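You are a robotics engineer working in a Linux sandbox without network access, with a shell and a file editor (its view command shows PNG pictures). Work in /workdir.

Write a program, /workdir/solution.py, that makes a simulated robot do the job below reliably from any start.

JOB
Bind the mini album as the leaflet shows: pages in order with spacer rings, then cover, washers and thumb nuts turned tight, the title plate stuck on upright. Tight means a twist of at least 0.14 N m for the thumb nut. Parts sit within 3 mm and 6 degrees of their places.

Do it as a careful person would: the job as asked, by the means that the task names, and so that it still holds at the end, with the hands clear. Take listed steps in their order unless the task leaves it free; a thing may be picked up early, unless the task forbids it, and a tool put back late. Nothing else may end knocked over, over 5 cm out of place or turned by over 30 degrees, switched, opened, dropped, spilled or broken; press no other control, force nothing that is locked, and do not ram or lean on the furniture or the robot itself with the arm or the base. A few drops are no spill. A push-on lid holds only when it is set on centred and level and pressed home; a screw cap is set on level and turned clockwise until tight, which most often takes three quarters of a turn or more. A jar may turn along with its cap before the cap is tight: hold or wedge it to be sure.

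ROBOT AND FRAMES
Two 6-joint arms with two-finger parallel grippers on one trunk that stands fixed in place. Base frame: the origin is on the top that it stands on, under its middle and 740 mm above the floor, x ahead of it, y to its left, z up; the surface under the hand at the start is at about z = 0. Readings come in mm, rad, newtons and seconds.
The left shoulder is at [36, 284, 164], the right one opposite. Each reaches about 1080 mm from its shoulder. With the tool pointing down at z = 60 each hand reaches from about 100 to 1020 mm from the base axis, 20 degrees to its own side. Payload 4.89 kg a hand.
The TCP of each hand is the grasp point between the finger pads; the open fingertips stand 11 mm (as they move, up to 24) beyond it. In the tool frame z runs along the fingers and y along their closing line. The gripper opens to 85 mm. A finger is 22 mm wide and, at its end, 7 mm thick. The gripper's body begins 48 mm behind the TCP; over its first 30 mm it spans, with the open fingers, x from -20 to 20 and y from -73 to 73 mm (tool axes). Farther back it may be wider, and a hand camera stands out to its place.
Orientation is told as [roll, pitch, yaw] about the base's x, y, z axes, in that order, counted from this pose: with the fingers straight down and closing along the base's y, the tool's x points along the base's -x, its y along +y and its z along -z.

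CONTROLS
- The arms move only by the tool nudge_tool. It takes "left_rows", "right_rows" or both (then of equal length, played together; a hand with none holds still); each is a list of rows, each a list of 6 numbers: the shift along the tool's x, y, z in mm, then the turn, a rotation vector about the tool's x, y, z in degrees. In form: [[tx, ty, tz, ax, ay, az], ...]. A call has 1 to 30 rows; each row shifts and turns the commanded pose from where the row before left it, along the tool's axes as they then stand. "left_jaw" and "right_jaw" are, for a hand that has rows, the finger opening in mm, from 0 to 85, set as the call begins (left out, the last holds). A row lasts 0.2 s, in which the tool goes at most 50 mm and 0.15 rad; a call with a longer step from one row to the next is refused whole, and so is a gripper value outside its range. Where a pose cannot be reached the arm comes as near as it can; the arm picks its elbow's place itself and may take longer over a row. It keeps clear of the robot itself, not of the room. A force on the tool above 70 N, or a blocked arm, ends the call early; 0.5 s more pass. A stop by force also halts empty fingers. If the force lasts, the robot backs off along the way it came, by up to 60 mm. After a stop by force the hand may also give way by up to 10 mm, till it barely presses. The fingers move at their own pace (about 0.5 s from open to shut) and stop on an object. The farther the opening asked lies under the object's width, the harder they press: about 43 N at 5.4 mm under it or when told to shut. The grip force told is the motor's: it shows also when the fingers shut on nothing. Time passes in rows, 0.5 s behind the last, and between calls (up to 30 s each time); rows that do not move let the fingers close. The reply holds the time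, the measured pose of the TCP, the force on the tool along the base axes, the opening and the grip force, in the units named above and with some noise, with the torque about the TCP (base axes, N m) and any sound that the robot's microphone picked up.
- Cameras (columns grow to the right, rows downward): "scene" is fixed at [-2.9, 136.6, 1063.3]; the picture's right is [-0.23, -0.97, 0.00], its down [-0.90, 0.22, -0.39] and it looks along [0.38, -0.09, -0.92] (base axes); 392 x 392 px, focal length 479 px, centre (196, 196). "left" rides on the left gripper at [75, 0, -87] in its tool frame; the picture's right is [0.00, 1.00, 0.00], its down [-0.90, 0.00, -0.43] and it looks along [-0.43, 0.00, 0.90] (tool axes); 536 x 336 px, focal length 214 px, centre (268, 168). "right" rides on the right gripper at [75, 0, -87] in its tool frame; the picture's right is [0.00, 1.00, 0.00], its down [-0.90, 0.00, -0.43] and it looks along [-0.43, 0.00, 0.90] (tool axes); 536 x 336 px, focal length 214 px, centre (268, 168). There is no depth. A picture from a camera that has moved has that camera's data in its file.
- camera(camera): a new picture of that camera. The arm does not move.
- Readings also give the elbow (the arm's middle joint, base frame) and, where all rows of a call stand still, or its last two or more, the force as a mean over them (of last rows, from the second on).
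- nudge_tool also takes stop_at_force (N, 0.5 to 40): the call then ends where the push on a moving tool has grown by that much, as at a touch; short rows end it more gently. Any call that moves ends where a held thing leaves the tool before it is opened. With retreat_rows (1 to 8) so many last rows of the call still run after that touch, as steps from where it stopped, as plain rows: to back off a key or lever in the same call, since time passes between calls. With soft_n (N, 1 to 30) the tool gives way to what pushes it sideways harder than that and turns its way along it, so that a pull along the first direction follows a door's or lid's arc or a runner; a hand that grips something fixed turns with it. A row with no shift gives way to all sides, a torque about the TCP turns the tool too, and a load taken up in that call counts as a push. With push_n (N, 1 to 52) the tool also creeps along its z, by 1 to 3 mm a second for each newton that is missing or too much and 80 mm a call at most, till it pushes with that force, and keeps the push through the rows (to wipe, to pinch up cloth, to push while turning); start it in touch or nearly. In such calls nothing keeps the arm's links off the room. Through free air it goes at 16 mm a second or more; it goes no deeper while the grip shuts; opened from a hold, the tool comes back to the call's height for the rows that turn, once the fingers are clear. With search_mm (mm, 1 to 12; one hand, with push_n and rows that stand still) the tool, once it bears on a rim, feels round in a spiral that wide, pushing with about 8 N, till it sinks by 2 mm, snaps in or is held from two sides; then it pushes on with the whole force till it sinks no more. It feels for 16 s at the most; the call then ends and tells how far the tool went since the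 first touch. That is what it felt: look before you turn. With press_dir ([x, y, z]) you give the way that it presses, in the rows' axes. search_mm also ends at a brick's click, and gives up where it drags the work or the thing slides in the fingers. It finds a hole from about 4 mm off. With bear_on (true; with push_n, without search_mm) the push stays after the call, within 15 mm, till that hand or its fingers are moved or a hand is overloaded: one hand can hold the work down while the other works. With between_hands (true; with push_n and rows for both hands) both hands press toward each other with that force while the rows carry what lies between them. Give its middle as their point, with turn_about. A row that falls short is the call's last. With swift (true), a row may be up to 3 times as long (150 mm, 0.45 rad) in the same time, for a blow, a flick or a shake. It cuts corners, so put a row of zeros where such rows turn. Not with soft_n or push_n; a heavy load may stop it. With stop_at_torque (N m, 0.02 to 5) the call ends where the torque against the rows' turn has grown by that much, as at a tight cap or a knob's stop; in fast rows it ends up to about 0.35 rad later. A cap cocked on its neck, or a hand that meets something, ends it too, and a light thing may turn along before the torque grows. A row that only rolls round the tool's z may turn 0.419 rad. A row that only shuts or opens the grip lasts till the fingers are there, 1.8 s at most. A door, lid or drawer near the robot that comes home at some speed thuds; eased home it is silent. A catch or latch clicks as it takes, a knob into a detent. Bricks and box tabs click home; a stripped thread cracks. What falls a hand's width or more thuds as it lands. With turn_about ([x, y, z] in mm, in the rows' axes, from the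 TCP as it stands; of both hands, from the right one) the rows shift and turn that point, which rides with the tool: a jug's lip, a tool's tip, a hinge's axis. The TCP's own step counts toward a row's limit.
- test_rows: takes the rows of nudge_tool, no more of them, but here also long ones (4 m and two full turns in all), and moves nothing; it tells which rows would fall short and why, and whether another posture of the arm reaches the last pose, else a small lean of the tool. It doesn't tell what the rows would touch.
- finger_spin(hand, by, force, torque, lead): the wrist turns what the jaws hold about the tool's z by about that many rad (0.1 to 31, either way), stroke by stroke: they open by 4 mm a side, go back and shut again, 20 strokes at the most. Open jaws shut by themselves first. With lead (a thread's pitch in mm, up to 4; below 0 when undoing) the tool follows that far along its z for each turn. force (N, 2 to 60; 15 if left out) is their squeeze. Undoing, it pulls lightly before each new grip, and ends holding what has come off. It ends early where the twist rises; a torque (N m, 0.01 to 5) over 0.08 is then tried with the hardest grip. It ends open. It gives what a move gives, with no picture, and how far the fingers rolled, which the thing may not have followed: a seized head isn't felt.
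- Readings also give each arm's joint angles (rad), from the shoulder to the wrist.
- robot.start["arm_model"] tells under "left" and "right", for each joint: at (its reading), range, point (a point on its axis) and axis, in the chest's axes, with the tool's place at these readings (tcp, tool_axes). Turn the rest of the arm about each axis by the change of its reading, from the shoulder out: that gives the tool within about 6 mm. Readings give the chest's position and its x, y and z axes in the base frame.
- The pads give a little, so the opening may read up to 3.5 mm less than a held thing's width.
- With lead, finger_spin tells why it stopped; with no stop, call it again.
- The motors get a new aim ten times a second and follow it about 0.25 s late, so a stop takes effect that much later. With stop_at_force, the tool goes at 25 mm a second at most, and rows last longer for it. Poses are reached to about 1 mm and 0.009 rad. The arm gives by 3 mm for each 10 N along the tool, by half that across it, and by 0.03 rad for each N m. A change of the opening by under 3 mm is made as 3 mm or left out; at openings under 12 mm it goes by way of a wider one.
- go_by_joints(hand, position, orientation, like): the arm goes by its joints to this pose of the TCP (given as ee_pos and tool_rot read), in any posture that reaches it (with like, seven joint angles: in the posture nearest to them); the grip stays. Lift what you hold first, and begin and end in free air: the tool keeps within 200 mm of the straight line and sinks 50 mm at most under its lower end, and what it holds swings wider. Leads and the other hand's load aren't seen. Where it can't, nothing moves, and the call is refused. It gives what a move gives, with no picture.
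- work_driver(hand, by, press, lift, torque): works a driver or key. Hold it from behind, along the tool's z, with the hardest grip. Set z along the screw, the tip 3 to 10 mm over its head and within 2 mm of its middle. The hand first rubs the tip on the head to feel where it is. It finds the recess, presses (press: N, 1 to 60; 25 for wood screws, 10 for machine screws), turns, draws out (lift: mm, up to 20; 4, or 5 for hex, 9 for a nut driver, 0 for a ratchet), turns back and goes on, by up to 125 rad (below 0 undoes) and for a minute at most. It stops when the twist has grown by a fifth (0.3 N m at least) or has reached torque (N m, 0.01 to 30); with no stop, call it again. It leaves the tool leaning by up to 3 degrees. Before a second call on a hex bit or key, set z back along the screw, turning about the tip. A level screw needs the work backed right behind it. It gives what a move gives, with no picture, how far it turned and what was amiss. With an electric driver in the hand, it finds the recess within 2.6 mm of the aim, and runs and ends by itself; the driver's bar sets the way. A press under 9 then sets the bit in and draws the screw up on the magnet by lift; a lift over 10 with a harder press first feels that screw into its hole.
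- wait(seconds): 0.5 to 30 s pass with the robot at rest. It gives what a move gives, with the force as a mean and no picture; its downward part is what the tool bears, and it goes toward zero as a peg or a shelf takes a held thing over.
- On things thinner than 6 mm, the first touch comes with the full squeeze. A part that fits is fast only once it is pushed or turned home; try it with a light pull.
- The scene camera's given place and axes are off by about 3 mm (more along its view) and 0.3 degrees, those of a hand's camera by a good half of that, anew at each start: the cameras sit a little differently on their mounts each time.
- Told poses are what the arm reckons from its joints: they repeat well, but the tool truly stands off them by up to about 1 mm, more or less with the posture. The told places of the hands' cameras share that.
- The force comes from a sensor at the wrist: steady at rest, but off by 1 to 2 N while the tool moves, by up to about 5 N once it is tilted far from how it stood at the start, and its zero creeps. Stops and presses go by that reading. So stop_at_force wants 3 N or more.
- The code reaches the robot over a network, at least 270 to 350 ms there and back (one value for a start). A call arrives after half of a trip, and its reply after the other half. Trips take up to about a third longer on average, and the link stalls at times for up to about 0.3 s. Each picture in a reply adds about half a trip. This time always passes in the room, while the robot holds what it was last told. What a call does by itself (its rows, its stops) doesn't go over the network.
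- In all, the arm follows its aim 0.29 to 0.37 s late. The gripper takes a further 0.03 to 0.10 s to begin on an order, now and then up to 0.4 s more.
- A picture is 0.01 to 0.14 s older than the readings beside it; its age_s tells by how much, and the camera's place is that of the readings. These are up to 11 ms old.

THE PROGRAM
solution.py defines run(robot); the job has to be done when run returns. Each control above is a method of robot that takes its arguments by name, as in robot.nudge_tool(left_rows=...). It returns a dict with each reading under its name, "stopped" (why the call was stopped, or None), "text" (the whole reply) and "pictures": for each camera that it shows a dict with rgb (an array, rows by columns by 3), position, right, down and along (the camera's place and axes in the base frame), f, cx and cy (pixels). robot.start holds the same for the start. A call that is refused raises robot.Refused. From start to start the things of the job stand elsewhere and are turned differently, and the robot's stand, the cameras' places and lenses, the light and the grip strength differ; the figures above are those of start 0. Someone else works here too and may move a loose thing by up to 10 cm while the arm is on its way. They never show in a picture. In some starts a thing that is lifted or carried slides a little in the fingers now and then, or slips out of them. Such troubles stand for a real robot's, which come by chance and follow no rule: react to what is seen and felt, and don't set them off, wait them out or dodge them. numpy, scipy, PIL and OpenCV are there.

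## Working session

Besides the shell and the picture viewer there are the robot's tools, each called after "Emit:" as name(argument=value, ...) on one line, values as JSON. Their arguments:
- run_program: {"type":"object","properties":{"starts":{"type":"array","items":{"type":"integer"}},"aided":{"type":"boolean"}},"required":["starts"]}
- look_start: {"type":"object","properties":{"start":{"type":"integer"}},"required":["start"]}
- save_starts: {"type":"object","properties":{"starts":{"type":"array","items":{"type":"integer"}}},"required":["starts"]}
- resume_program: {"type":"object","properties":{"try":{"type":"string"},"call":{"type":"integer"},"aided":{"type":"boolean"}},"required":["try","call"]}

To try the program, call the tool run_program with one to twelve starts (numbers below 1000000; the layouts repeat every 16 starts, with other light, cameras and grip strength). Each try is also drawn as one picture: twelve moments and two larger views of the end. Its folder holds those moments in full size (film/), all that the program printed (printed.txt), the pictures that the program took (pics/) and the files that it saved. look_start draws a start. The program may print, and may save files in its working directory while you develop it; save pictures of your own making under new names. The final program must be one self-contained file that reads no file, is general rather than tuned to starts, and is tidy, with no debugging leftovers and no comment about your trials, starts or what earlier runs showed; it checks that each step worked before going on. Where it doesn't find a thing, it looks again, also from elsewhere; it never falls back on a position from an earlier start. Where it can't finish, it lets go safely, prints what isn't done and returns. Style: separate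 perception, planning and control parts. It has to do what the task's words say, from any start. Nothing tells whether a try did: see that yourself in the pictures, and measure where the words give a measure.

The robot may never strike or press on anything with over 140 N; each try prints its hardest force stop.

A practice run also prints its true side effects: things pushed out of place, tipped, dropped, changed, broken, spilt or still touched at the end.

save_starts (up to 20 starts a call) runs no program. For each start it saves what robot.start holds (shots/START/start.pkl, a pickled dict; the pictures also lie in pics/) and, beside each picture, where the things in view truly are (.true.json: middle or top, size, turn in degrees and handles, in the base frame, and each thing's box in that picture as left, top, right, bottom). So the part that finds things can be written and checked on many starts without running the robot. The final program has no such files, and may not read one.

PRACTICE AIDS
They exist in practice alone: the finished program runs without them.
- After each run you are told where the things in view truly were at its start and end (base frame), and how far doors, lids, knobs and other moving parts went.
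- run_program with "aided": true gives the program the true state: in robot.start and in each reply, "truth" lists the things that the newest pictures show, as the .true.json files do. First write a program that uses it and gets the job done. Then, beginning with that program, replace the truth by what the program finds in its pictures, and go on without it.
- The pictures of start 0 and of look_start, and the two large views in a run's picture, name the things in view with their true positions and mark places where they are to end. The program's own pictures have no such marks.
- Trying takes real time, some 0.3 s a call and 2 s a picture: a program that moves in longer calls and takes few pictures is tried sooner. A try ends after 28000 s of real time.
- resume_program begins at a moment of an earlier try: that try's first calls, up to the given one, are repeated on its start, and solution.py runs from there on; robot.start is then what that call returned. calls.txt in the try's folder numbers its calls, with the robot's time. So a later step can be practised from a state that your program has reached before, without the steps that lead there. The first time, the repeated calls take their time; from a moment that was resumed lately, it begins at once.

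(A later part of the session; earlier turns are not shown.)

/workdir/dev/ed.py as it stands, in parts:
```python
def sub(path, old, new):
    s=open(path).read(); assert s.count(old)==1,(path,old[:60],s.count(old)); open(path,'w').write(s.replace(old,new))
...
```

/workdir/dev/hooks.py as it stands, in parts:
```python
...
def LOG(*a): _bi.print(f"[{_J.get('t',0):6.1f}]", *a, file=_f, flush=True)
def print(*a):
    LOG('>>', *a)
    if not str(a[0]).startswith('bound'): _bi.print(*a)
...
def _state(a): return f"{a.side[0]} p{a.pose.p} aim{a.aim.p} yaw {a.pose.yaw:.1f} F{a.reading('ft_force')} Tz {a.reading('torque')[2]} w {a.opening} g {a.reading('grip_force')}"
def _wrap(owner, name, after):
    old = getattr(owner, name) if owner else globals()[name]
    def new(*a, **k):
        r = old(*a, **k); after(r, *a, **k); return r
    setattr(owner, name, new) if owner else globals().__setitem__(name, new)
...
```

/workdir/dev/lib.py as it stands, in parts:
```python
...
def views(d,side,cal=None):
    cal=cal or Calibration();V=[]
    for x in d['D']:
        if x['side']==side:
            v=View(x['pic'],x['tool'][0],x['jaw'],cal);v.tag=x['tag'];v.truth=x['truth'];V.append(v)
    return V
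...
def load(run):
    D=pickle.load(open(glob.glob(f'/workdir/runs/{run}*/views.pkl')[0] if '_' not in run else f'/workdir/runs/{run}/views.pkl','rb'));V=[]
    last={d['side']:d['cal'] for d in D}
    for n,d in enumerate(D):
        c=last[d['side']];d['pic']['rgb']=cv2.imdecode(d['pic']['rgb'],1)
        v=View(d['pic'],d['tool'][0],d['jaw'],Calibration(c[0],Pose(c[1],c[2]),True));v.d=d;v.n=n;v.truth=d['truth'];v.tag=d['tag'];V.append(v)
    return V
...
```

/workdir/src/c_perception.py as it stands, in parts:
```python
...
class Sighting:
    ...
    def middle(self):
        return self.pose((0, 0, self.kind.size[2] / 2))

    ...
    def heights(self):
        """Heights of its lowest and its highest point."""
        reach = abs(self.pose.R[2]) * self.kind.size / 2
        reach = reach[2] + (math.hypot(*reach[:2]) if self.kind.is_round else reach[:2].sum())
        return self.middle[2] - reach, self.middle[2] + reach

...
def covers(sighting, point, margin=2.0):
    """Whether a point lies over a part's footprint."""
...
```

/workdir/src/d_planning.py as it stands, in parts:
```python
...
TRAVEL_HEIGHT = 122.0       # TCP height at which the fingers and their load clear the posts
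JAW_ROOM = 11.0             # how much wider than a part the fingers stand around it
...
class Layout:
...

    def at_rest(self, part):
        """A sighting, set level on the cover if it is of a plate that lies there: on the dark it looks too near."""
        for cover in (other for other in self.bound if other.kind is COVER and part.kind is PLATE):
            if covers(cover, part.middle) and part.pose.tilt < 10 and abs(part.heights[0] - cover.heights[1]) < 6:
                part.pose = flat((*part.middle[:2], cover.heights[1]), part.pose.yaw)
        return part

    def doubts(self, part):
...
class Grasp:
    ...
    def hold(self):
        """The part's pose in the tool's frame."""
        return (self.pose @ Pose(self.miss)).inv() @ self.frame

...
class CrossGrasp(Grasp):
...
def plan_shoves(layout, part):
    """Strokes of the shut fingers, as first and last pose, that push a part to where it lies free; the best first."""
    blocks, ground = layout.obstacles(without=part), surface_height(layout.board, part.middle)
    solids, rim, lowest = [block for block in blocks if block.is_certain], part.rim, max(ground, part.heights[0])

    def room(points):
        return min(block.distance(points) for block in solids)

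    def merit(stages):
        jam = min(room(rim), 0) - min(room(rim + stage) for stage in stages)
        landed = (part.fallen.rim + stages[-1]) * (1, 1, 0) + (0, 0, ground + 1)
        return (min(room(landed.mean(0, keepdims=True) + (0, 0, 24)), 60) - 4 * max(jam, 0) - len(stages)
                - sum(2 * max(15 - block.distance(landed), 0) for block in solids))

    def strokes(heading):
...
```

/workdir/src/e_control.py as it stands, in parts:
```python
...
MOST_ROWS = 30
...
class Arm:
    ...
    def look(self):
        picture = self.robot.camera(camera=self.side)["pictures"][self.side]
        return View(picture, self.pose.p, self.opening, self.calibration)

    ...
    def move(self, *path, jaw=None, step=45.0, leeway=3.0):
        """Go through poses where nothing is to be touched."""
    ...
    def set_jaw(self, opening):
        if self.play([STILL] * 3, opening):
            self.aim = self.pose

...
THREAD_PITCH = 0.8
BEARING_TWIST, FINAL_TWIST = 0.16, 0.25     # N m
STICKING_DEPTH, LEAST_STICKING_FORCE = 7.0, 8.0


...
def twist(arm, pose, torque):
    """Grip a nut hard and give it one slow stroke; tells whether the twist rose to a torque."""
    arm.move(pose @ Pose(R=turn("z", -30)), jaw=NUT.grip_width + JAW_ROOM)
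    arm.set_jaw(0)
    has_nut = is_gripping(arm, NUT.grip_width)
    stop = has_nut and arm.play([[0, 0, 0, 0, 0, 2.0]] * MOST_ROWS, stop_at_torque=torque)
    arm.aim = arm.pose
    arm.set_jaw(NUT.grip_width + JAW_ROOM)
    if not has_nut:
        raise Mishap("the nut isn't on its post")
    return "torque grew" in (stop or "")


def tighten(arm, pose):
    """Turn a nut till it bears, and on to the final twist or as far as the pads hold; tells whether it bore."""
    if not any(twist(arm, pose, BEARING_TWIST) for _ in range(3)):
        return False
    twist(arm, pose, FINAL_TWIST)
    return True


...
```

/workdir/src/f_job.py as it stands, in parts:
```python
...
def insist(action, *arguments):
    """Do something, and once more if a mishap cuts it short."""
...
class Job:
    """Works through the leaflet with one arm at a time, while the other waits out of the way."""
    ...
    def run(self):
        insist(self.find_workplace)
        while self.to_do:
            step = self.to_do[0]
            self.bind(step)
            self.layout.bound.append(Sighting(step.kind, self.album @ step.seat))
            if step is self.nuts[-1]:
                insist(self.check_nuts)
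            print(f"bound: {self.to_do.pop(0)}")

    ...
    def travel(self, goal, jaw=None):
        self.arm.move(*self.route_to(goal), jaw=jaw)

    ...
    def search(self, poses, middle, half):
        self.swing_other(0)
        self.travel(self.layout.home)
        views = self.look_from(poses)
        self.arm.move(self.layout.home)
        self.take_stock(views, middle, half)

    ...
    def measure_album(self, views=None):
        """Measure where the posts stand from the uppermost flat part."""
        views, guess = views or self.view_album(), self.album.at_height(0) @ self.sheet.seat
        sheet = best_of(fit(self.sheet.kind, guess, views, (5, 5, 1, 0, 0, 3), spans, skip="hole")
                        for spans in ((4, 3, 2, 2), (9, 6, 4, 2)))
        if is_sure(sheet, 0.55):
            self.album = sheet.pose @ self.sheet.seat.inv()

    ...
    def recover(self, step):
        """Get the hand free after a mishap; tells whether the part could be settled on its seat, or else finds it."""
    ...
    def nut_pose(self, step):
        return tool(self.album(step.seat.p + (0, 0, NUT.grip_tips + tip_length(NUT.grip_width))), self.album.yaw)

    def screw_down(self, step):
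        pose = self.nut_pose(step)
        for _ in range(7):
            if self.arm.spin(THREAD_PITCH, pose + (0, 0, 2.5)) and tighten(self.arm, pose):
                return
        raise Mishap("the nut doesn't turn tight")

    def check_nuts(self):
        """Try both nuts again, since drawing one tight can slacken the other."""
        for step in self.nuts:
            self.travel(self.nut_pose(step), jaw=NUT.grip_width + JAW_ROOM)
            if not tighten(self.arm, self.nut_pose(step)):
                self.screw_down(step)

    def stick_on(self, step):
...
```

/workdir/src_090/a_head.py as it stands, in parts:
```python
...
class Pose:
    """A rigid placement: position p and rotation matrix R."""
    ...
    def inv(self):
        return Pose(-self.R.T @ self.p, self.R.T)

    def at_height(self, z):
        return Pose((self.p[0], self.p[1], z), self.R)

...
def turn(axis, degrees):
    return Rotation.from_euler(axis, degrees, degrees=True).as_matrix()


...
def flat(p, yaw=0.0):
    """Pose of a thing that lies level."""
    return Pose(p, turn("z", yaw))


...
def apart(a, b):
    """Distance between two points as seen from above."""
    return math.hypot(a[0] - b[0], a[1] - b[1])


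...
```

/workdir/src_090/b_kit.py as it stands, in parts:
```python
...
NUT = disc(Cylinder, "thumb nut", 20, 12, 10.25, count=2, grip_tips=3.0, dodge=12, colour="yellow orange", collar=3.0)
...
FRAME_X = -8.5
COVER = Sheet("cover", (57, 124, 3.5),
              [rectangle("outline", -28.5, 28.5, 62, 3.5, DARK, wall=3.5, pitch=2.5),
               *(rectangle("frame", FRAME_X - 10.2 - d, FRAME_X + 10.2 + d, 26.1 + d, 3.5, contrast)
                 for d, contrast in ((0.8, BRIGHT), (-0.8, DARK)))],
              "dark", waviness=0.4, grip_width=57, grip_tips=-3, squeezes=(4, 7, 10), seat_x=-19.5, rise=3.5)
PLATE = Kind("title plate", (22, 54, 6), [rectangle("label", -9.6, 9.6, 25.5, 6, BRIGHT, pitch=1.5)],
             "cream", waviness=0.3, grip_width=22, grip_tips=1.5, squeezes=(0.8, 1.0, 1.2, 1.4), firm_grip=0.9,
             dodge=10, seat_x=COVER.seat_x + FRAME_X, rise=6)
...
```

```bash
cd /workdir; cat dev/x1.py | head -40; ls shots/0 shots/0/pics; ls pics 2>/dev/null | head -5
```

```text
def _pull(job, step, R):
    arm = job.arm
    def plate():
        t = arm.look().truth
        return [int(x['centre'][2]) for x in t if 'plate' in x['name'] or 'front' in x['name']]
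    at = lambda z: Pose(job.album(step.seat.p + (0, 0, z + tip_length(22))), R)
    arm.move(at(25), jaw=33); arm.move(at(1.8)); arm.set_jaw(26); w0 = arm.weigh(); arm.set_jaw(20.8); w1 = arm.weigh(); z0 = arm.pose.p[2]
    out = []
    for z in (2.3, 2.8, 3.3, 3.8, 4.5, 7):
        arm.play(arm.rows_along([at(z)], 0.5) + [STILL] * 4); arm.aim = at(z); out.append((round(arm.pose.p[2] - z0, 1), -arm.reading('ft_force')[2]))
    _bi.print('pull', w0, w1, arm.reading('grip_force'), [(float(a), b) for a, b in out], plate())
    arm.lower(at(1.5).p[2], force=3); arm.set_jaw(33); arm.move(at(25), jaw=33); arm.set_jaw(0)
def _stick(job, step):
    R = job.arm.aim.R; arm = job.arm
    for f, n in ((15, 10), (30, 25), (48, 60)):
        pose = Pose(job.album(step.seat.p + (0, 0, PLATE.size[2] + tip_length(0))), R)
        arm.set_jaw(0); arm.move(pose + (0, 0, 5)); arm.lower(pose.p[2] - 3)
        goal = arm.aim + (0, 0, -0.3 * f)
        arm.play(arm.rows_along([goal], 0.8) + [STILL] * n); arm.aim = goal
        _bi.print('pressed', f, arm.reading('ft_force'), arm.pose.p, _extra(arm.reply))
        arm.move(arm.aim.at_height(pose.p[2] + 5))
        _pull(job, step, R)
    raise Unfinished('x')
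Job.stick_on = _stick
shots/0:
pics
start.pkl

shots/0/pics:
000_left.json
000_left.png
000_left.true.json
000_right.json
000_right.png
000_right.true.json
000_scene.json
000_scene.png
000_scene.true.json
```

```bash
cd /workdir; python - <<'E'
import cv2, numpy as np, pickle, glob, json
ims=[]
for s in range(16):
    st=pickle.load(open(f'shots/{s}/start.pkl','rb'))
    p=st['pictures']['scene']
    T=json.load(open(glob.glob(f'shots/{s}/pics/*scene.true.json')[0]))
    if s==0: print(type(T), str(T)[:300])
    if isinstance(T,dict): T=[v for v in T.values() if isinstance(v,list)][0]
    t=[t for t in T if 'leaflet' in t['name']]
    if not t: ims.append(np.zeros((260,380,3),np.uint8)); continue
    l,tp,r,b=map(int,t[0]['box'])
    im=np.uint8(p['rgb'])[max(tp,0):b,max(l,0):r,::-1]
    ims.append(cv2.resize(im,(380,260),interpolation=cv2.INTER_CUBIC))
cv2.imwrite('view/show.png',np.vstack([np.hstack(ims[i*4:i*4+4]) for i in range(4)]))
E
```

```text
<class 'dict'> {'time_s': 0.0, 'things': [{'name': 'album page', 'centre': [370.0, -170.0, 21.0], 'size': [120.0, 56.0, 11.0], 'yaw': -90.0, 'tilt': 0, 'foot_top_z': [16.0, 27.0], 'box': [258, 185, 312, 217]}, {'name': 'spacer ring', 'centre': [471.0, 23.0, 12.0], 'size': [16.0, 16.0, 8.0], 'yaw': -134.0, 'tilt': 
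```

View /workdir/view/show.png

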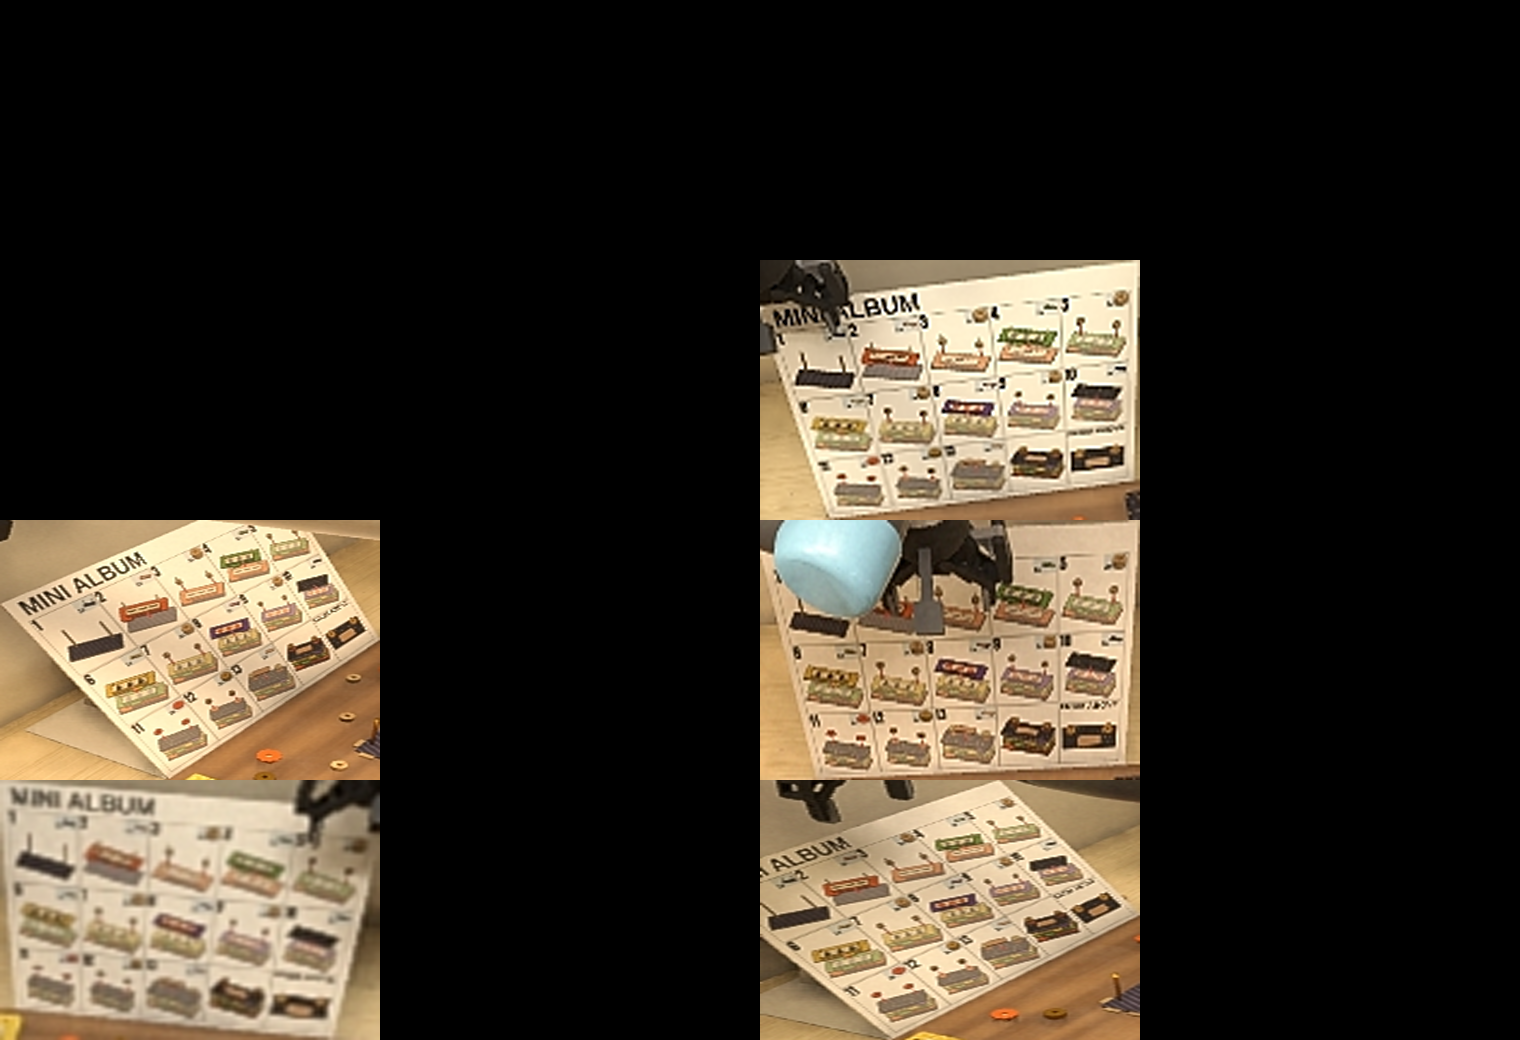

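```bash
cd /workdir; python - <<'E'
import cv2, numpy as np, pickle, glob, json
ims=[]
for s in range(84,100):
    r=glob.glob(f'runs/09[12]_start{s}')[0]
    D=pickle.load(open(r+'/views.pkl','rb'))
    line=[l for l in open(r+'/log.txt') if 'seated' in l][0]
    import re
    x,y,z=map(float,re.search(r'\[\s*([-\d.]+)\s+([-\d.]+)\s+([-\d.]+)\s*\] yaw',line).groups())
    bx=x-15.5
    best=None
    C=np.array([(bx+165+138,y+210,265),(bx+165+138,y-210,265),(bx+165,y-210,0),(bx+165,y+210,0)],float)
    for d in D[:16]:
        p=d['pic']; q=C-np.array(p['position']); zc=q@np.array(p['along'])
        if zc.min()<20: continue
        uv=np.column_stack([p['cx']+p['f']*(q@np.array(p['right']))/zc,p['cy']+p['f']*(q@np.array(p['down']))/zc])
        H=cv2.getPerspectiveTransform(np.float32(uv),np.float32([(0,0),(380,0),(380,250),(0,250)]))
        m=cv2.warpPerspective(np.ones((336,536),np.uint8),H,(380,250)).mean()
        if best is None or m>best[0]: best=(m,H,p)
    im=cv2.imdecode(best[2]['rgb'],1)[...,::-1]
    im=cv2.warpPerspective(im,best[1],(380,250),flags=cv2.INTER_CUBIC); cv2.putText(im,str(s%16),(340,20),0,0.6,(0,0,255),2)
    ims.append(im)
cv2.imwrite('view/show.png',np.vstack([np.hstack(ims[i*4:i*4+4]) for i in range(4)]))
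E
```

```text
(no output)
```

View /workdir/view/show.png

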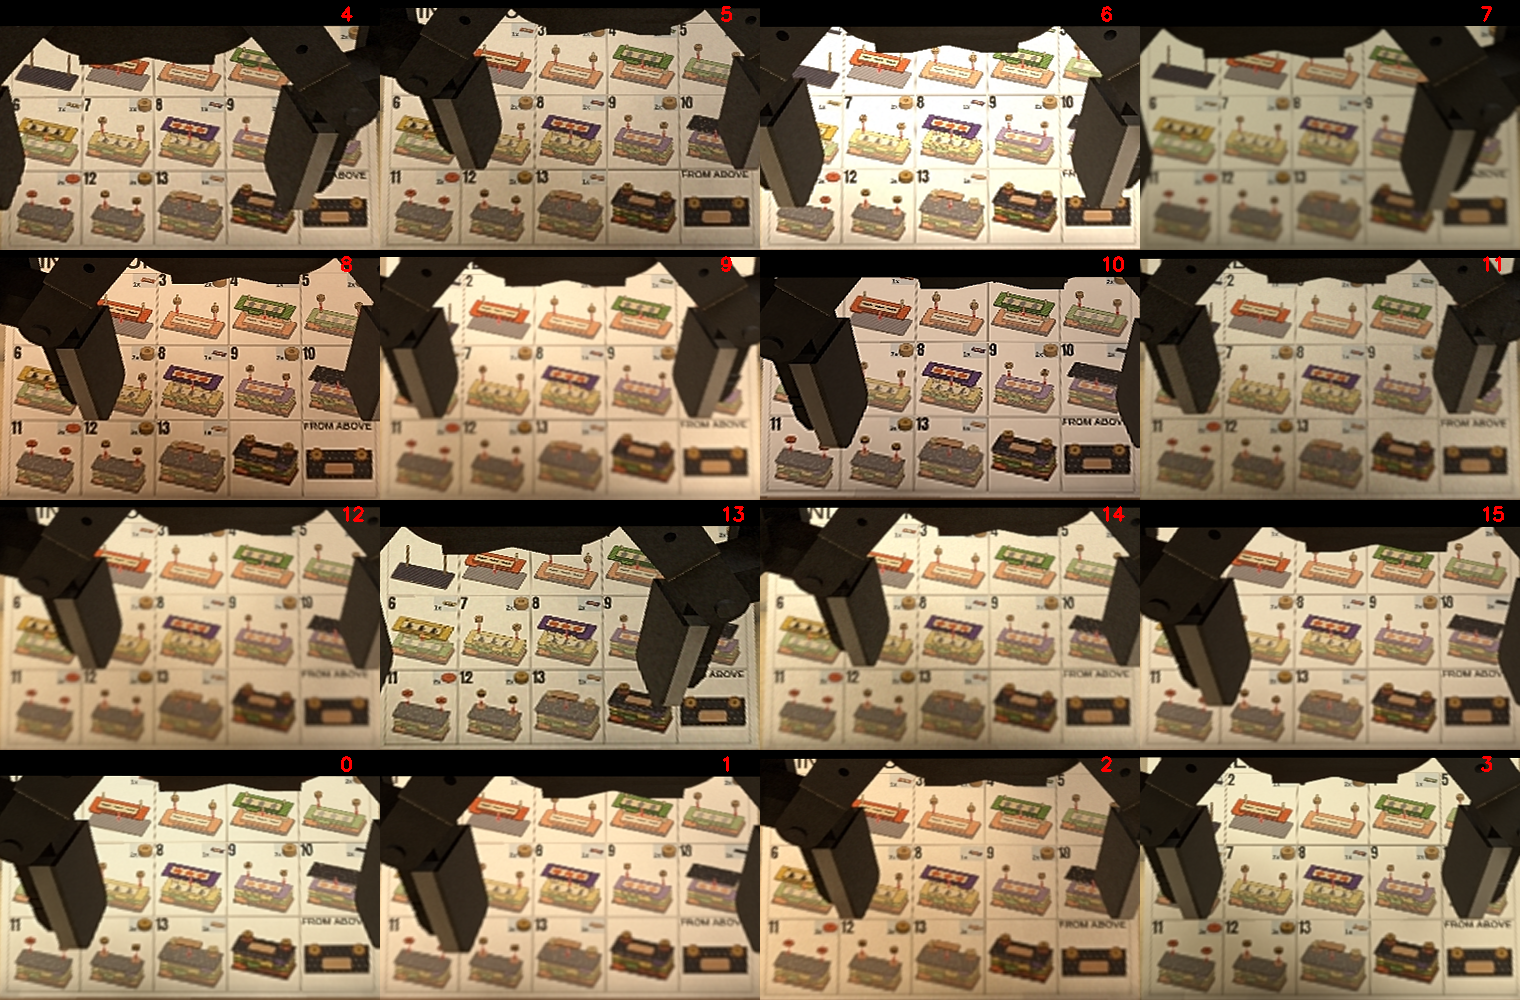

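```bash
cd /workdir; python - <<'E'
import glob,re,numpy as np
rows=[]
for r in sorted(glob.glob('runs/09[123]_*')+glob.glob('runs/08[789]_*')):
    try: L=open(r+'/log.txt').read()
    except: continue
    t=re.findall(r'twist (0\.\d+) (True|False) turned (-?\d+)',L)
    if len(t)!=8: print(r,len(t),[(a,b[0],c) for a,b,c in t]); continue
    if any(b=='False' for a,b,c in t): continue
    rows.append([int(c) for a,b,c in t])
R=np.array(rows); print(len(R)); print(np.percentile(R,[10,50,90,100],axis=0))
E
```

```text
runs/088_start1095 15 [('0.16', 'F', '-5'), ('0.16', 'F', '54'), ('0.16', 'F', '54'), ('0.16', 'F', '-6'), ('0.16', 'F', '-5'), ('0.16', 'F', '-6'), ('0.16', 'F', '-6'), ('0.16', 'F', '-5'), ('0.16', 'F', '-6'), ('0.16', 'F', '-6'), ('0.16', 'F', '-5'), ('0.16', 'F', '-6'), ('0.16', 'F', '-5'), ('0.16', 'F', '-5'), ('0.16', 'F', '-6')]
runs/088_start1096 15 [('0.16', 'F', '-0'), ('0.16', 'F', '-0'), ('0.16', 'F', '-0'), ('0.16', 'F', '0'), ('0.16', 'F', '-0'), ('0.16', 'F', '-0'), ('0.16', 'F', '-0'), ('0.16', 'F', '-0'), ('0.16', 'F', '-0'), ('0.16', 'F', '0'), ('0.16', 'F', '-0'), ('0.16', 'F', '-0'), ('0.16', 'F', '-0'), ('0.16', 'F', '-0'), ('0.16', 'F', '-0')]
runs/088_start1097 0 []
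runs/088_start1098 0 []
runs/088_start1099 0 []
runs/089_start1099 0 []
runs/093_start1115 0 []
27
[[ 1.   2.   1.   2.   1.   1.6  1.   2. ]
 [ 2.  15.   2.   9.   2.  12.   2.   5. ]
 [11.4 26.  15.4 23.  12.  25.2 15.2 23. ]
 [18.  38.  18.  33.  17.  39.  18.  35. ]]
```

```bash
cd /workdir; rm -rf src_093; cp -r src src_093; python - <<'E'
import sys; sys.path.insert(0,'dev')
from ed import *
sub(C,'''BEARING_TWIST, FINAL_TWIST = 0.16, 0.25     # N m
''','''BEARING_TWIST, FINAL_TWIST = 0.16, 0.25     # N m
STROKE = 40         # degrees; pads that slip round a nut for longer can work the album out of its jig
''')
sub(C,'''    arm.move(pose @ Pose(R=turn("z", -30)), jaw=NUT.grip_width + JAW_ROOM)''','''    arm.move(pose @ Pose(R=turn("z", -STROKE / 2)), jaw=NUT.grip_width + JAW_ROOM)''')
sub(C,'''[[0, 0, 0, 0, 0, 2.0]] * MOST_ROWS, stop''','''[[0, 0, 0, 0, 0, 2.0]] * (STROKE // 2), stop''')
sub(C,'''def tighten(arm, pose):
    """Turn a nut till it bears, and on to the final twist or as far as the pads hold; tells whether it bore."""
    if not any(twist(arm, pose, BEARING_TWIST) for _ in range(3)):
        return False
    twist(arm, pose, FINAL_TWIST)
    return True
''','''def snug(arm, pose):
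    """Give a nut a few strokes till it bears; tells whether it does."""
    return any(twist(arm, pose, BEARING_TWIST) for _ in range(4))
''')
sub(J,'and tighten(self.arm, pose):','and snug(self.arm, pose):')
sub(J,'insist(self.check_nuts)','insist(self.tighten_nuts)')
sub(J,'''    def check_nuts(self):
        """Try both nuts again, since drawing one tight can slacken the other."""
        for step in self.nuts:
            self.travel(self.nut_pose(step), jaw=NUT.grip_width + JAW_ROOM)
            if not tighten(self.arm, self.nut_pose(step)):
                self.screw_down(step)
''','''    def tighten_nuts(self):
        """Check that each nut still bears, and turn it on to the final twist or as far as the pads hold."""
        for step in self.nuts:
            pose = self.nut_pose(step)
            self.travel(pose, jaw=NUT.grip_width + JAW_ROOM)
            if not snug(self.arm, pose):
                self.screw_down(step)
            twist(self.arm, pose, FINAL_TWIST)
        self.measure_album()
''')
sub(P,'''    def at_rest(self, part):
        """A sighting, set level on the cover if it is of a plate that lies there: on the dark it looks too near."""
        for cover in (other for other in self.bound if other.kind is COVER and part.kind is PLATE):
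            if covers(cover, part.middle) and part.pose.tilt < 10 and abs(part.heights[0] - cover.heights[1]) < 6:
                part.pose = flat((*part.middle[:2], cover.heights[1]), part.pose.yaw)
        return part
''','''    def cover_under(self, part):
        """The bound cover, if a part is the plate and lies flat on it."""
        for cover in (other for other in self.bound if other.kind is COVER and part.kind is PLATE):
            if covers(cover, part.middle) and part.pose.tilt < 10 and abs(part.heights[0] - cover.heights[1]) < 6:
                return cover
        return None

    def at_rest(self, part):
        """A sighting, set level on the cover if it is of a plate that lies there: on the dark it looks too near."""
        cover = self.cover_under(part)
        if cover:
            part.pose = flat((*part.middle[:2], cover.heights[1]), part.pose.yaw)
        return part
''')
sub(P,'''max(ground, part.heights[0])

    def room(points):''','''max(ground, part.heights[0])
    cover = layout.cover_under(part)

    def room(points):''')
sub(P,'''    def merit(stages):
        jam =''','''    def merit(stages):
        if cover:       # the plate is kept up there, lest it land on its face
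            return -2 * apart(part.middle + stages[-1], cover.pose((FRAME_X, 0, 0)))
        jam =''')
E
grep -n "def view_album" -A7 src/f_job.py; cat dev/rs.sh; cat dev/upset.py | head -70; cat build.sh
```

```text
158:    def view_album(self):
159-        views = []
160-        for pose in sorted(album_poses(self.album, self.sheet.seat.p[2]), key=lambda p: apart(p.p, self.arm.aim.p)):
161-            self.travel(pose, jaw=70)
162-            views.append(self.arm.look())
163-        return views
164-
165-    def fit_seated(self, step, views):
#!/bin/bash
# rs.sh RUN CALL [files]
cd /workdir; python dev/mkresume.py $1 $2; shift; shift; ./build.sh dev dev/resume.py "$@"

_bind0 = Job.bind
_UPSET = True
def _bind1(j, step):
    if globals().pop('_UPSET', False):
        try:
            globals()["ATTEMPTS"] = 4
            if not j.recover(step): _bind0(j, step)
        except Mishap as m:
            LOG('first recover', m); _bind0(j, step)
        raise Unfinished('test over: bound')
    return _bind0(j, step)
Job.bind = _bind1
def _FIX(j):
    if 'balked' not in j.layout.__dict__: j.layout.balked = []
    L = j.layout
    if 'pedestals' not in L.__dict__:
        L.pedestals = []; L.fixtures = [b for b in L.fixtures if not (b.top < 20 and b.margin == 5) or abs(abs(L.board.inv()(b.pose.p)[1]) - 255) < 35 or abs(abs(L.board.inv()(b.pose.p)[1]) - 125) < 3]
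_wrap(None, 'shove', lambda r, a, s, e: LOG('   SHOVED', s.p, e.p, round(s.yaw), _state(a)))
_wrap(None, 'take', lambda r, a, g: type(g) is not Grasp and LOG('   SPECIAL', type(g).__name__, g.yaw, g.lean, g.shift))
_wrap(None, 'let_go', lambda r, a, w: LOG('   LETGO', _state(a), a.pose.R[:, 2]))
#!/bin/bash
# ./build.sh [dev [extra files]]
cd /workdir; cat src/[a-z]_*.py > solution.py
if [ "$1" = dev ]; then shift; cat dev/hooks.py "$@" >> solution.py; fi
python -c "import ast;ast.parse(open('solution.py').read())" && wc -l solution.py
```

```bash
cd /workdir; cat > dev/plate.py <<'E'

import random as _random
_put_on, _bind2 = Job.put_on, Job.bind
class _Dropped(Exception): pass
def _dropping(j, step):
    arm = j.arm; kind = step.kind
    if 'rng' not in _J: _J['rng'] = _random.Random(int(abs(arm.robot.start['left_ee_pos'][0] * 977)) + _J.get('call0', 0)); _J['done'] = 0
    rng = _J['rng']
    if kind is PLATE and _J['done'] < 3:
        _J['done'] += 1
        goal = (j.album @ step.seat @ j.grasp.hold.inv()).at_height(TRAVEL_HEIGHT)
        j.travel(goal)
        x, y = step.seat.p[0] + rng.uniform(-8, 5), rng.choice((-1, 1)) * rng.uniform(25, 50)
        pose = (j.album @ Pose((x, y, 0)) @ j.grasp.hold.inv()).at_height(TRAVEL_HEIGHT)
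        j.travel(pose)
        arm.set_jaw(kind.grip_width + 8); arm.set_jaw(kind.grip_width - 3)
        arm.move(pose.at_height(TRAVEL_HEIGHT), goal + (60, 0, 60), jaw=60)
        v = arm.look(); arm.move(goal, jaw=5)
        LOG('DROP', step, round(x), round(y), [(j.album.inv()(t['centre']).round().tolist(), t['yaw'], t['tilt']) for t in v.truth if 'plate' in t['name']])
        raise _Dropped()
    return _put_on(j, step)
def _bind3(j, step):
    again = False
    while True:
        try:
            if again:
                try:
                    if j.recover(step): return
                except Mishap as m: LOG('first recover', m)
            return _bind2(j, step)
        except _Dropped: again = True
Job.put_on, Job.bind = _dropping, _bind3
def print(*a):
    LOG('>>', *a)
    if str(a[0]).startswith(('Stopped', 'The album')): _bi.print(*a)
_wrap(None, 'shove', lambda r, a, s, e: LOG('   SHOVED', s.p.round(), e.p.round(), round(s.yaw), round(180 - s.tilt), _state(a)))
E
./build.sh dev dev/plate.py
```

```text
2364 solution.py
```

Emit:
run_program(starts=[1108,1110,1116,1113,94,96,97,104], aided=true)

```text
start 1108: the program ran to its end; ended at 1881 s after 936 calls; force stops 0; side effects: none; picture: runs/094_start1108/film.png
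truly, at the start (base frame, mm): album page middle [370.0, -270.0, 21.0], turned -90.0 degrees; spacer ring middle [414.0, 169.0, 12.0], turned 121.0 degrees; spacer ring middle [234.0, 34.0, 12.0], turned -148.0 degrees; album page middle [265.0, 240.0, 21.0], turned -90.0 degrees; spacer ring middle [229.0, -180.0, 12.0], turned -154.0 degrees; spacer ring middle [307.0, -47.0, 12.0], turned 133.0 degrees; album page middle [470.0, 240.0, 21.0], turned -90.0 degrees; spacer ring middle [385.0, 91.0, 12.0], turned 97.0 degrees; spacer ring middle [224.0, 144.0, 12.0], turned 93.0 degrees; album page middle [265.0, -270.0, 21.0], turned -90.0 degrees; spacer ring middle [158.0, 101.0, 4.0], turned -82.0 degrees; spacer ring middle [249.0, -11.0, 12.0], turned 27.0 degrees; album front cover middle [471.0, -270.0, 18.0], turned -90.0 degrees; title plate middle [370.0, 240.0, 19.0], turned -90.0 degrees; flower washer middle [460.0, 110.0, 18.0], turned -90.0 degrees; flower washer middle [460.0, -140.0, 18.0], turned -90.0 degrees
truly, at the end (base frame, mm): album page middle [370.0, -15.0, 17.0], turned -91.0 degrees; album page middle [370.0, -15.0, 28.0], turned -91.0 degrees; album page middle [370.0, -15.0, 39.0], turned -91.0 degrees; album page middle [370.0, -14.0, 50.0], turned -91.0 degrees; album front cover middle [370.0, -14.0, 57.0], turned -91.0 degrees; title plate middle [362.0, -14.0, 62.0], turned -91.0 degrees; flower washer middle [390.0, -57.0, 60.0], turned -94.0 degrees; flower washer middle [391.0, 27.0, 60.0], turned -91.0 degrees; thumb nut middle [389.0, -57.0, 68.0], turned 166.0 degrees; thumb nut middle [390.0, 27.0, 68.0], turned -56.0 degrees; album back cover middle [370.0, -15.0, 40.0], turned -91.0 degrees; album project board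 middle [355.0, -15.0, 8.0], turned -90.0 degrees; album leaflet middle [616.0, -15.0, 133.0], turned -90.0 degrees
The album is bound.

start 1110: the program ran to its end; ended at 1789 s after 944 calls; force stops 0; side effects: none; picture: runs/094_start1110/film.png
truly, at the start (base frame, mm): album page middle [370.0, -220.0, 21.0], turned -90.0 degrees; spacer ring middle [286.0, 35.0, 12.0], turned -72.0 degrees; spacer ring middle [202.0, -203.0, 12.0], turned 80.0 degrees; album page middle [265.0, 290.0, 21.0], turned -90.0 degrees; spacer ring middle [117.0, 123.0, 4.0], turned 16.0 degrees; spacer ring middle [213.0, -126.0, 12.0], turned -153.0 degrees; album page middle [470.0, 290.0, 21.0], turned -90.0 degrees; spacer ring middle [424.0, -37.0, 12.0], turned 150.0 degrees; spacer ring middle [393.0, 121.0, 12.0], turned 162.0 degrees; album page middle [265.0, -220.0, 21.0], turned -90.0 degrees; spacer ring middle [183.0, 81.0, 8.0], turned 6.0 degrees; spacer ring middle [338.0, 209.0, 12.0], turned -175.0 degrees; album front cover middle [471.0, -220.0, 18.0], turned -90.0 degrees; title plate middle [370.0, 290.0, 19.0], turned -90.0 degrees; flower washer middle [460.0, 160.0, 18.0], turned -90.0 degrees; flower washer middle [460.0, -90.0, 18.0], turned -90.0 degrees
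truly, at the end (base frame, mm): album page middle [370.0, 36.0, 17.0], turned -91.0 degrees; album page middle [370.0, 36.0, 28.0], turned -91.0 degrees; album page middle [370.0, 36.0, 39.0], turned -91.0 degrees; album front cover middle [370.0, 36.0, 57.0], turned -91.0 degrees; title plate middle [362.0, 36.0, 62.0], turned -91.0 degrees; flower washer middle [390.0, -7.0, 60.0], turned -90.0 degrees; flower washer middle [390.0, 77.0, 60.0], turned -92.0 degrees; thumb nut middle [390.0, 77.0, 68.0], turned 171.0 degrees; thumb nut middle [389.0, -7.0, 68.0], turned -85.0 degrees; album back cover middle [370.0, 35.0, 40.0], turned -91.0 degrees; album project board middle [355.0, 35.0, 8.0], turned -90.0 degrees; album leaflet middle [616.0, 35.0, 133.0], turned -90.0 degrees
The album is bound.

start 1116: the program ran to its end; ended at 1901 s after 958 calls; force stops 0; side effects: none; picture: runs/094_start1116/film.png
truly, at the start (base frame, mm): album page middle [320.0, -170.0, 21.0], turned -90.0 degrees; spacer ring middle [395.0, 20.0, 12.0], turned -35.0 degrees; spacer ring middle [281.0, -43.0, 12.0], turned 116.0 degrees; album page middle [215.0, 340.0, 21.0], turned -90.0 degrees; spacer ring middle [298.0, 289.0, 12.0], turned 45.0 degrees; spacer ring middle [253.0, -79.0, 12.0], turned 57.0 degrees; album page middle [420.0, 340.0, 21.0], turned -90.0 degrees; spacer ring middle [184.0, 80.0, 12.0], turned 98.0 degrees; spacer ring middle [311.0, 180.0, 12.0], turned 166.0 degrees; album page middle [215.0, -170.0, 21.0], turned -90.0 degrees; spacer ring middle [231.0, 49.0, 12.0], turned -127.0 degrees; spacer ring middle [149.0, 177.0, 12.0], turned -132.0 degrees; album front cover middle [421.0, -170.0, 18.0], turned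 -90.0 degrees; title plate middle [320.0, 340.0, 19.0], turned -90.0 degrees; flower washer middle [410.0, 210.0, 18.0], turned -90.0 degrees; flower washer middle [410.0, -40.0, 18.0], turned -90.0 degrees
truly, at the end (base frame, mm): album page middle [320.0, 85.0, 17.0], turned -90.0 degrees; album page middle [320.0, 84.0, 28.0], turned -91.0 degrees; album page middle [320.0, 85.0, 39.0], turned -91.0 degrees; album page middle [320.0, 85.0, 50.0], turned -91.0 degrees; album front cover middle [320.0, 85.0, 57.0], turned -91.0 degrees; title plate middle [312.0, 86.0, 62.0], turned -91.0 degrees; flower washer middle [339.0, 42.0, 60.0], turned -91.0 degrees; flower washer middle [340.0, 126.0, 60.0], turned -91.0 degrees; thumb nut middle [340.0, 126.0, 68.0], turned 177.0 degrees; thumb nut middle [339.0, 42.0, 68.0], turned 17.0 degrees; album back cover middle [320.0, 84.0, 40.0], turned -91.0 degrees; album project board middle [305.0, 85.0, 8.0], turned -90.0 degrees; album leaflet middle [566.0, 85.0, 133.0], turned -90.0 degrees
The album is bound.

start 1113: the program ran to its end; ended at 2094 s after 1118 calls; force stops 0; side effects: none; picture: runs/094_start1113/film.png
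truly, at the start (base frame, mm): album page middle [320.0, -220.0, 21.0], turned -90.0 degrees; spacer ring middle [338.0, -106.0, 12.0], turned -132.0 degrees; album page middle [215.0, 290.0, 21.0], turned -90.0 degrees; spacer ring middle [202.0, 202.0, 12.0], turned -124.0 degrees; spacer ring middle [172.0, 35.0, 12.0], turned -47.0 degrees; album page middle [420.0, 290.0, 21.0], turned -90.0 degrees; spacer ring middle [273.0, -102.0, 12.0], turned -175.0 degrees; spacer ring middle [121.0, -37.0, 4.0], turned 74.0 degrees; album page middle [215.0, -220.0, 21.0], turned -90.0 degrees; spacer ring middle [523.0, 329.0, 4.0], turned -119.0 degrees; spacer ring middle [294.0, 237.0, 12.0], turned 35.0 degrees; album front cover middle [421.0, -220.0, 18.0], turned -90.0 degrees; title plate middle [320.0, 290.0, 19.0], turned -90.0 degrees; flower washer middle [410.0, 160.0, 18.0], turned -90.0 degrees; flower washer middle [410.0, -90.0, 18.0], turned -90.0 degrees; thumb nut middle [420.0, 95.0, 14.0], turned -90.0 degrees
truly, at the end (base frame, mm): album page middle [319.0, 36.0, 17.0], turned -90.0 degrees; album page middle [320.0, 36.0, 28.0], turned -91.0 degrees; album page middle [320.0, 36.0, 39.0], turned -91.0 degrees; album page middle [320.0, 36.0, 50.0], turned -91.0 degrees; album front cover middle [320.0, 36.0, 57.0], turned -91.0 degrees; title plate middle [312.0, 36.0, 62.0], turned -91.0 degrees; flower washer middle [340.0, 77.0, 60.0], turned -91.0 degrees; flower washer middle [339.0, -7.0, 60.0], turned -92.0 degrees; thumb nut middle [340.0, 77.0, 68.0], turned 156.0 degrees; thumb nut middle [339.0, -7.0, 68.0], turned 46.0 degrees; album back cover middle [320.0, 35.0, 40.0], turned -91.0 degrees; album project board middle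 [305.0, 35.0, 8.0], turned -90.0 degrees; album leaflet middle [566.0, 35.0, 133.0], turned -90.0 degrees
The album is bound.

start 94: the program ran to its end; ended at 2153 s after 1139 calls; force stops 0; side effects: none; picture: runs/094_start94/film.png
truly, at the start (base frame, mm): album page middle [320.0, -170.0, 21.0], turned -90.0 degrees; spacer ring middle [262.0, 176.0, 12.0], turned -121.0 degrees; album page middle [215.0, 340.0, 21.0], turned -90.0 degrees; spacer ring middle [339.0, -80.0, 12.0], turned -57.0 degrees; spacer ring middle [301.0, -13.0, 12.0], turned -23.0 degrees; album page middle [420.0, 340.0, 21.0], turned -90.0 degrees; spacer ring middle [258.0, 11.0, 12.0], turned -109.0 degrees; album page middle [215.0, -170.0, 21.0], turned -90.0 degrees; spacer ring middle [207.0, 86.0, 12.0], turned 122.0 degrees; spacer ring middle [525.0, -171.0, 4.0], turned -147.0 degrees; album front cover middle [421.0, -170.0, 18.0], turned -90.0 degrees; title plate middle [320.0, 340.0, 19.0], turned -90.0 degrees; flower washer middle [410.0, 210.0, 18.0], turned -90.0 degrees; flower washer middle [410.0, -40.0, 18.0], turned -90.0 degrees; thumb nut middle [371.0, 187.0, 14.0], turned -19.0 degrees; thumb nut middle [280.0, 264.0, 14.0], turned 84.0 degrees
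truly, at the end (base frame, mm): album page middle [320.0, 84.0, 17.0], turned -91.0 degrees; album page middle [320.0, 84.0, 28.0], turned -91.0 degrees; album page middle [320.0, 84.0, 39.0], turned -91.0 degrees; album page middle [320.0, 84.0, 50.0], turned -91.0 degrees; album front cover middle [321.0, 84.0, 57.0], turned -91.0 degrees; title plate middle [313.0, 84.0, 62.0], turned -91.0 degrees; flower washer middle [339.0, 42.0, 60.0], turned -91.0 degrees; flower washer middle [340.0, 126.0, 60.0], turned -92.0 degrees; thumb nut middle [340.0, 126.0, 68.0], turned -124.0 degrees; thumb nut middle [339.0, 42.0, 68.0], turned -20.0 degrees; album back cover middle [320.0, 84.0, 40.0], turned -91.0 degrees; album project board middle [305.0, 85.0, 8.0], turned -90.0 degrees; album leaflet middle [566.0, 85.0, 133.0], turned -90.0 degrees
The album is bound.

start 96: the program ran to its end; ended at 1952 s after 1023 calls; force stops 0; side effects: none; picture: runs/094_start96/film.png
truly, at the start (base frame, mm): album page middle [370.0, -170.0, 21.0], turned -90.0 degrees; spacer ring middle [471.0, 23.0, 12.0], turned -134.0 degrees; spacer ring middle [281.0, 208.0, 12.0], turned 68.0 degrees; album page middle [265.0, 340.0, 21.0], turned -90.0 degrees; spacer ring middle [175.0, -5.0, 4.0], turned -117.0 degrees; spacer ring middle [135.0, 12.0, 4.0], turned -107.0 degrees; album page middle [470.0, 340.0, 21.0], turned -90.0 degrees; spacer ring middle [388.0, 233.0, 12.0], turned 178.0 degrees; spacer ring middle [340.0, -26.0, 12.0], turned -156.0 degrees; album page middle [265.0, -170.0, 21.0], turned -90.0 degrees; spacer ring middle [575.0, 354.0, 4.0], turned -108.0 degrees; spacer ring middle [200.0, -140.0, 12.0], turned -157.0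 degrees; album front cover middle [471.0, -170.0, 18.0], turned -90.0 degrees; title plate middle [370.0, 340.0, 19.0], turned -90.0 degrees; flower washer middle [460.0, 210.0, 18.0], turned -90.0 degrees; flower washer middle [460.0, -40.0, 18.0], turned -90.0 degrees
truly, at the end (base frame, mm): album page middle [370.0, 86.0, 17.0], turned -91.0 degrees; album page middle [370.0, 86.0, 28.0], turned -91.0 degrees; album page middle [370.0, 86.0, 39.0], turned -91.0 degrees; album page middle [370.0, 86.0, 50.0], turned -91.0 degrees; album front cover middle [370.0, 86.0, 57.0], turned -91.0 degrees; title plate middle [362.0, 87.0, 62.0], turned -91.0 degrees; flower washer middle [391.0, 128.0, 60.0], turned -91.0 degrees; flower washer middle [390.0, 44.0, 60.0], turned -91.0 degrees; thumb nut middle [390.0, 127.0, 68.0], turned 172.0 degrees; thumb nut middle [389.0, 43.0, 68.0], turned -177.0 degrees; album back cover middle [370.0, 86.0, 40.0], turned -91.0 degrees; album project board middle [355.0, 85.0, 8.0], turned -90.0 degrees; album leaflet middle [616.0, 85.0, 133.0], turned -90.0 degrees
The album is bound.

start 97: the program ran to its end; ended at 2335 s after 1247 calls; force stops 0; side effects: none; picture: runs/094_start97/film.png
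truly, at the start (base frame, mm): album page middle [370.0, -170.0, 21.0], turned -90.0 degrees; spacer ring middle [555.0, 414.0, 4.0], turned -50.0 degrees; spacer ring middle [362.0, 205.0, 12.0], turned 8.0 degrees; album page middle [265.0, 340.0, 21.0], turned -90.0 degrees; spacer ring middle [265.0, 83.0, 12.0], turned 166.0 degrees; spacer ring middle [194.0, -242.0, 12.0], turned -54.0 degrees; album page middle [470.0, 340.0, 21.0], turned -90.0 degrees; spacer ring middle [334.0, -73.0, 12.0], turned -128.0 degrees; spacer ring middle [158.0, -25.0, 4.0], turned -15.0 degrees; album page middle [265.0, -170.0, 21.0], turned -90.0 degrees; spacer ring middle [116.0, 177.0, 4.0], turned 142.0 degrees; spacer ring middle [401.0, -25.0, 12.0], turned 82.0 degrees; album front cover middle [471.0, -170.0, 18.0], turned -90.0 degrees; title plate middle [370.0, 340.0, 19.0], turned -90.0 degrees; flower washer middle [460.0, 210.0, 18.0], turned -90.0 degrees; flower washer middle [460.0, -40.0, 18.0], turned -90.0 degrees
truly, at the end (base frame, mm): album page middle [368.0, 84.0, 17.0], turned -90.0 degrees; album page middle [368.0, 84.0, 28.0], turned -90.0 degrees; album page middle [368.0, 84.0, 39.0], turned -90.0 degrees; album front cover middle [369.0, 85.0, 57.0], turned -90.0 degrees; title plate middle [360.0, 86.0, 62.0], turned -90.0 degrees; flower washer middle [388.0, 127.0, 60.0], turned -91.0 degrees; flower washer middle [388.0, 43.0, 60.0], turned -90.0 degrees; thumb nut middle [388.0, 42.0, 68.0], turned 43.0 degrees; thumb nut middle [388.0, 126.0, 68.0], turned -25.0 degrees; album back cover middle [369.0, 84.0, 40.0], turned -90.0 degrees; album project board middle [353.0, 84.0, 8.0], turned -90.0 degrees; album leaflet middle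 [616.0, 85.0, 133.0], turned -90.0 degrees
The album is bound.

start 104: the program ran to its end; ended at 2072 s after 1107 calls; force stops 0; side effects: none; picture: runs/094_start104/film.png
truly, at the start (base frame, mm): album page middle [320.0, -170.0, 21.0], turned -90.0 degrees; spacer ring middle [90.0, -5.0, 4.0], turned 59.0 degrees; spacer ring middle [242.0, 73.0, 12.0], turned -72.0 degrees; album page middle [215.0, 340.0, 21.0], turned -90.0 degrees; spacer ring middle [436.0, -1.0, 12.0], turned 177.0 degrees; spacer ring middle [197.0, 258.0, 12.0], turned -87.0 degrees; album page middle [420.0, 340.0, 21.0], turned -90.0 degrees; spacer ring middle [152.0, 106.0, 12.0], turned -177.0 degrees; spacer ring middle [344.0, 185.0, 12.0], turned -93.0 degrees; album page middle [215.0, -170.0, 21.0], turned -90.0 degrees; spacer ring middle [264.0, 218.0, 12.0], turned 46.0 degrees; spacer ring middle [392.0, 88.0, 12.0], turned -16.0 degrees; album front cover middle [421.0, -170.0, 18.0], turned -90.0 degrees; title plate middle [320.0, 340.0, 19.0], turned -90.0 degrees; flower washer middle [410.0, 210.0, 18.0], turned -90.0 degrees; flower washer middle [410.0, -40.0, 18.0], turned -90.0 degrees
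truly, at the end (base frame, mm): album page middle [320.0, 84.0, 17.0], turned -90.0 degrees; album page middle [320.0, 84.0, 28.0], turned -91.0 degrees; album page middle [320.0, 84.0, 39.0], turned -91.0 degrees; album page middle [320.0, 84.0, 50.0], turned -91.0 degrees; album front cover middle [320.0, 84.0, 57.0], turned -91.0 degrees; title plate middle [311.0, 85.0, 62.0], turned -91.0 degrees; flower washer middle [339.0, 42.0, 60.0], turned -91.0 degrees; flower washer middle [340.0, 126.0, 60.0], turned -91.0 degrees; thumb nut middle [340.0, 126.0, 68.0], turned 172.0 degrees; thumb nut middle [339.0, 42.0, 68.0], turned 179.0 degrees; album back cover middle [320.0, 84.0, 40.0], turned -91.0 degrees; album project board middle [305.0, 85.0, 8.0], turned -90.0 degrees; album leaflet middle [566.0, 85.0, 133.0], turned -90.0 degrees
The album is bound.
```

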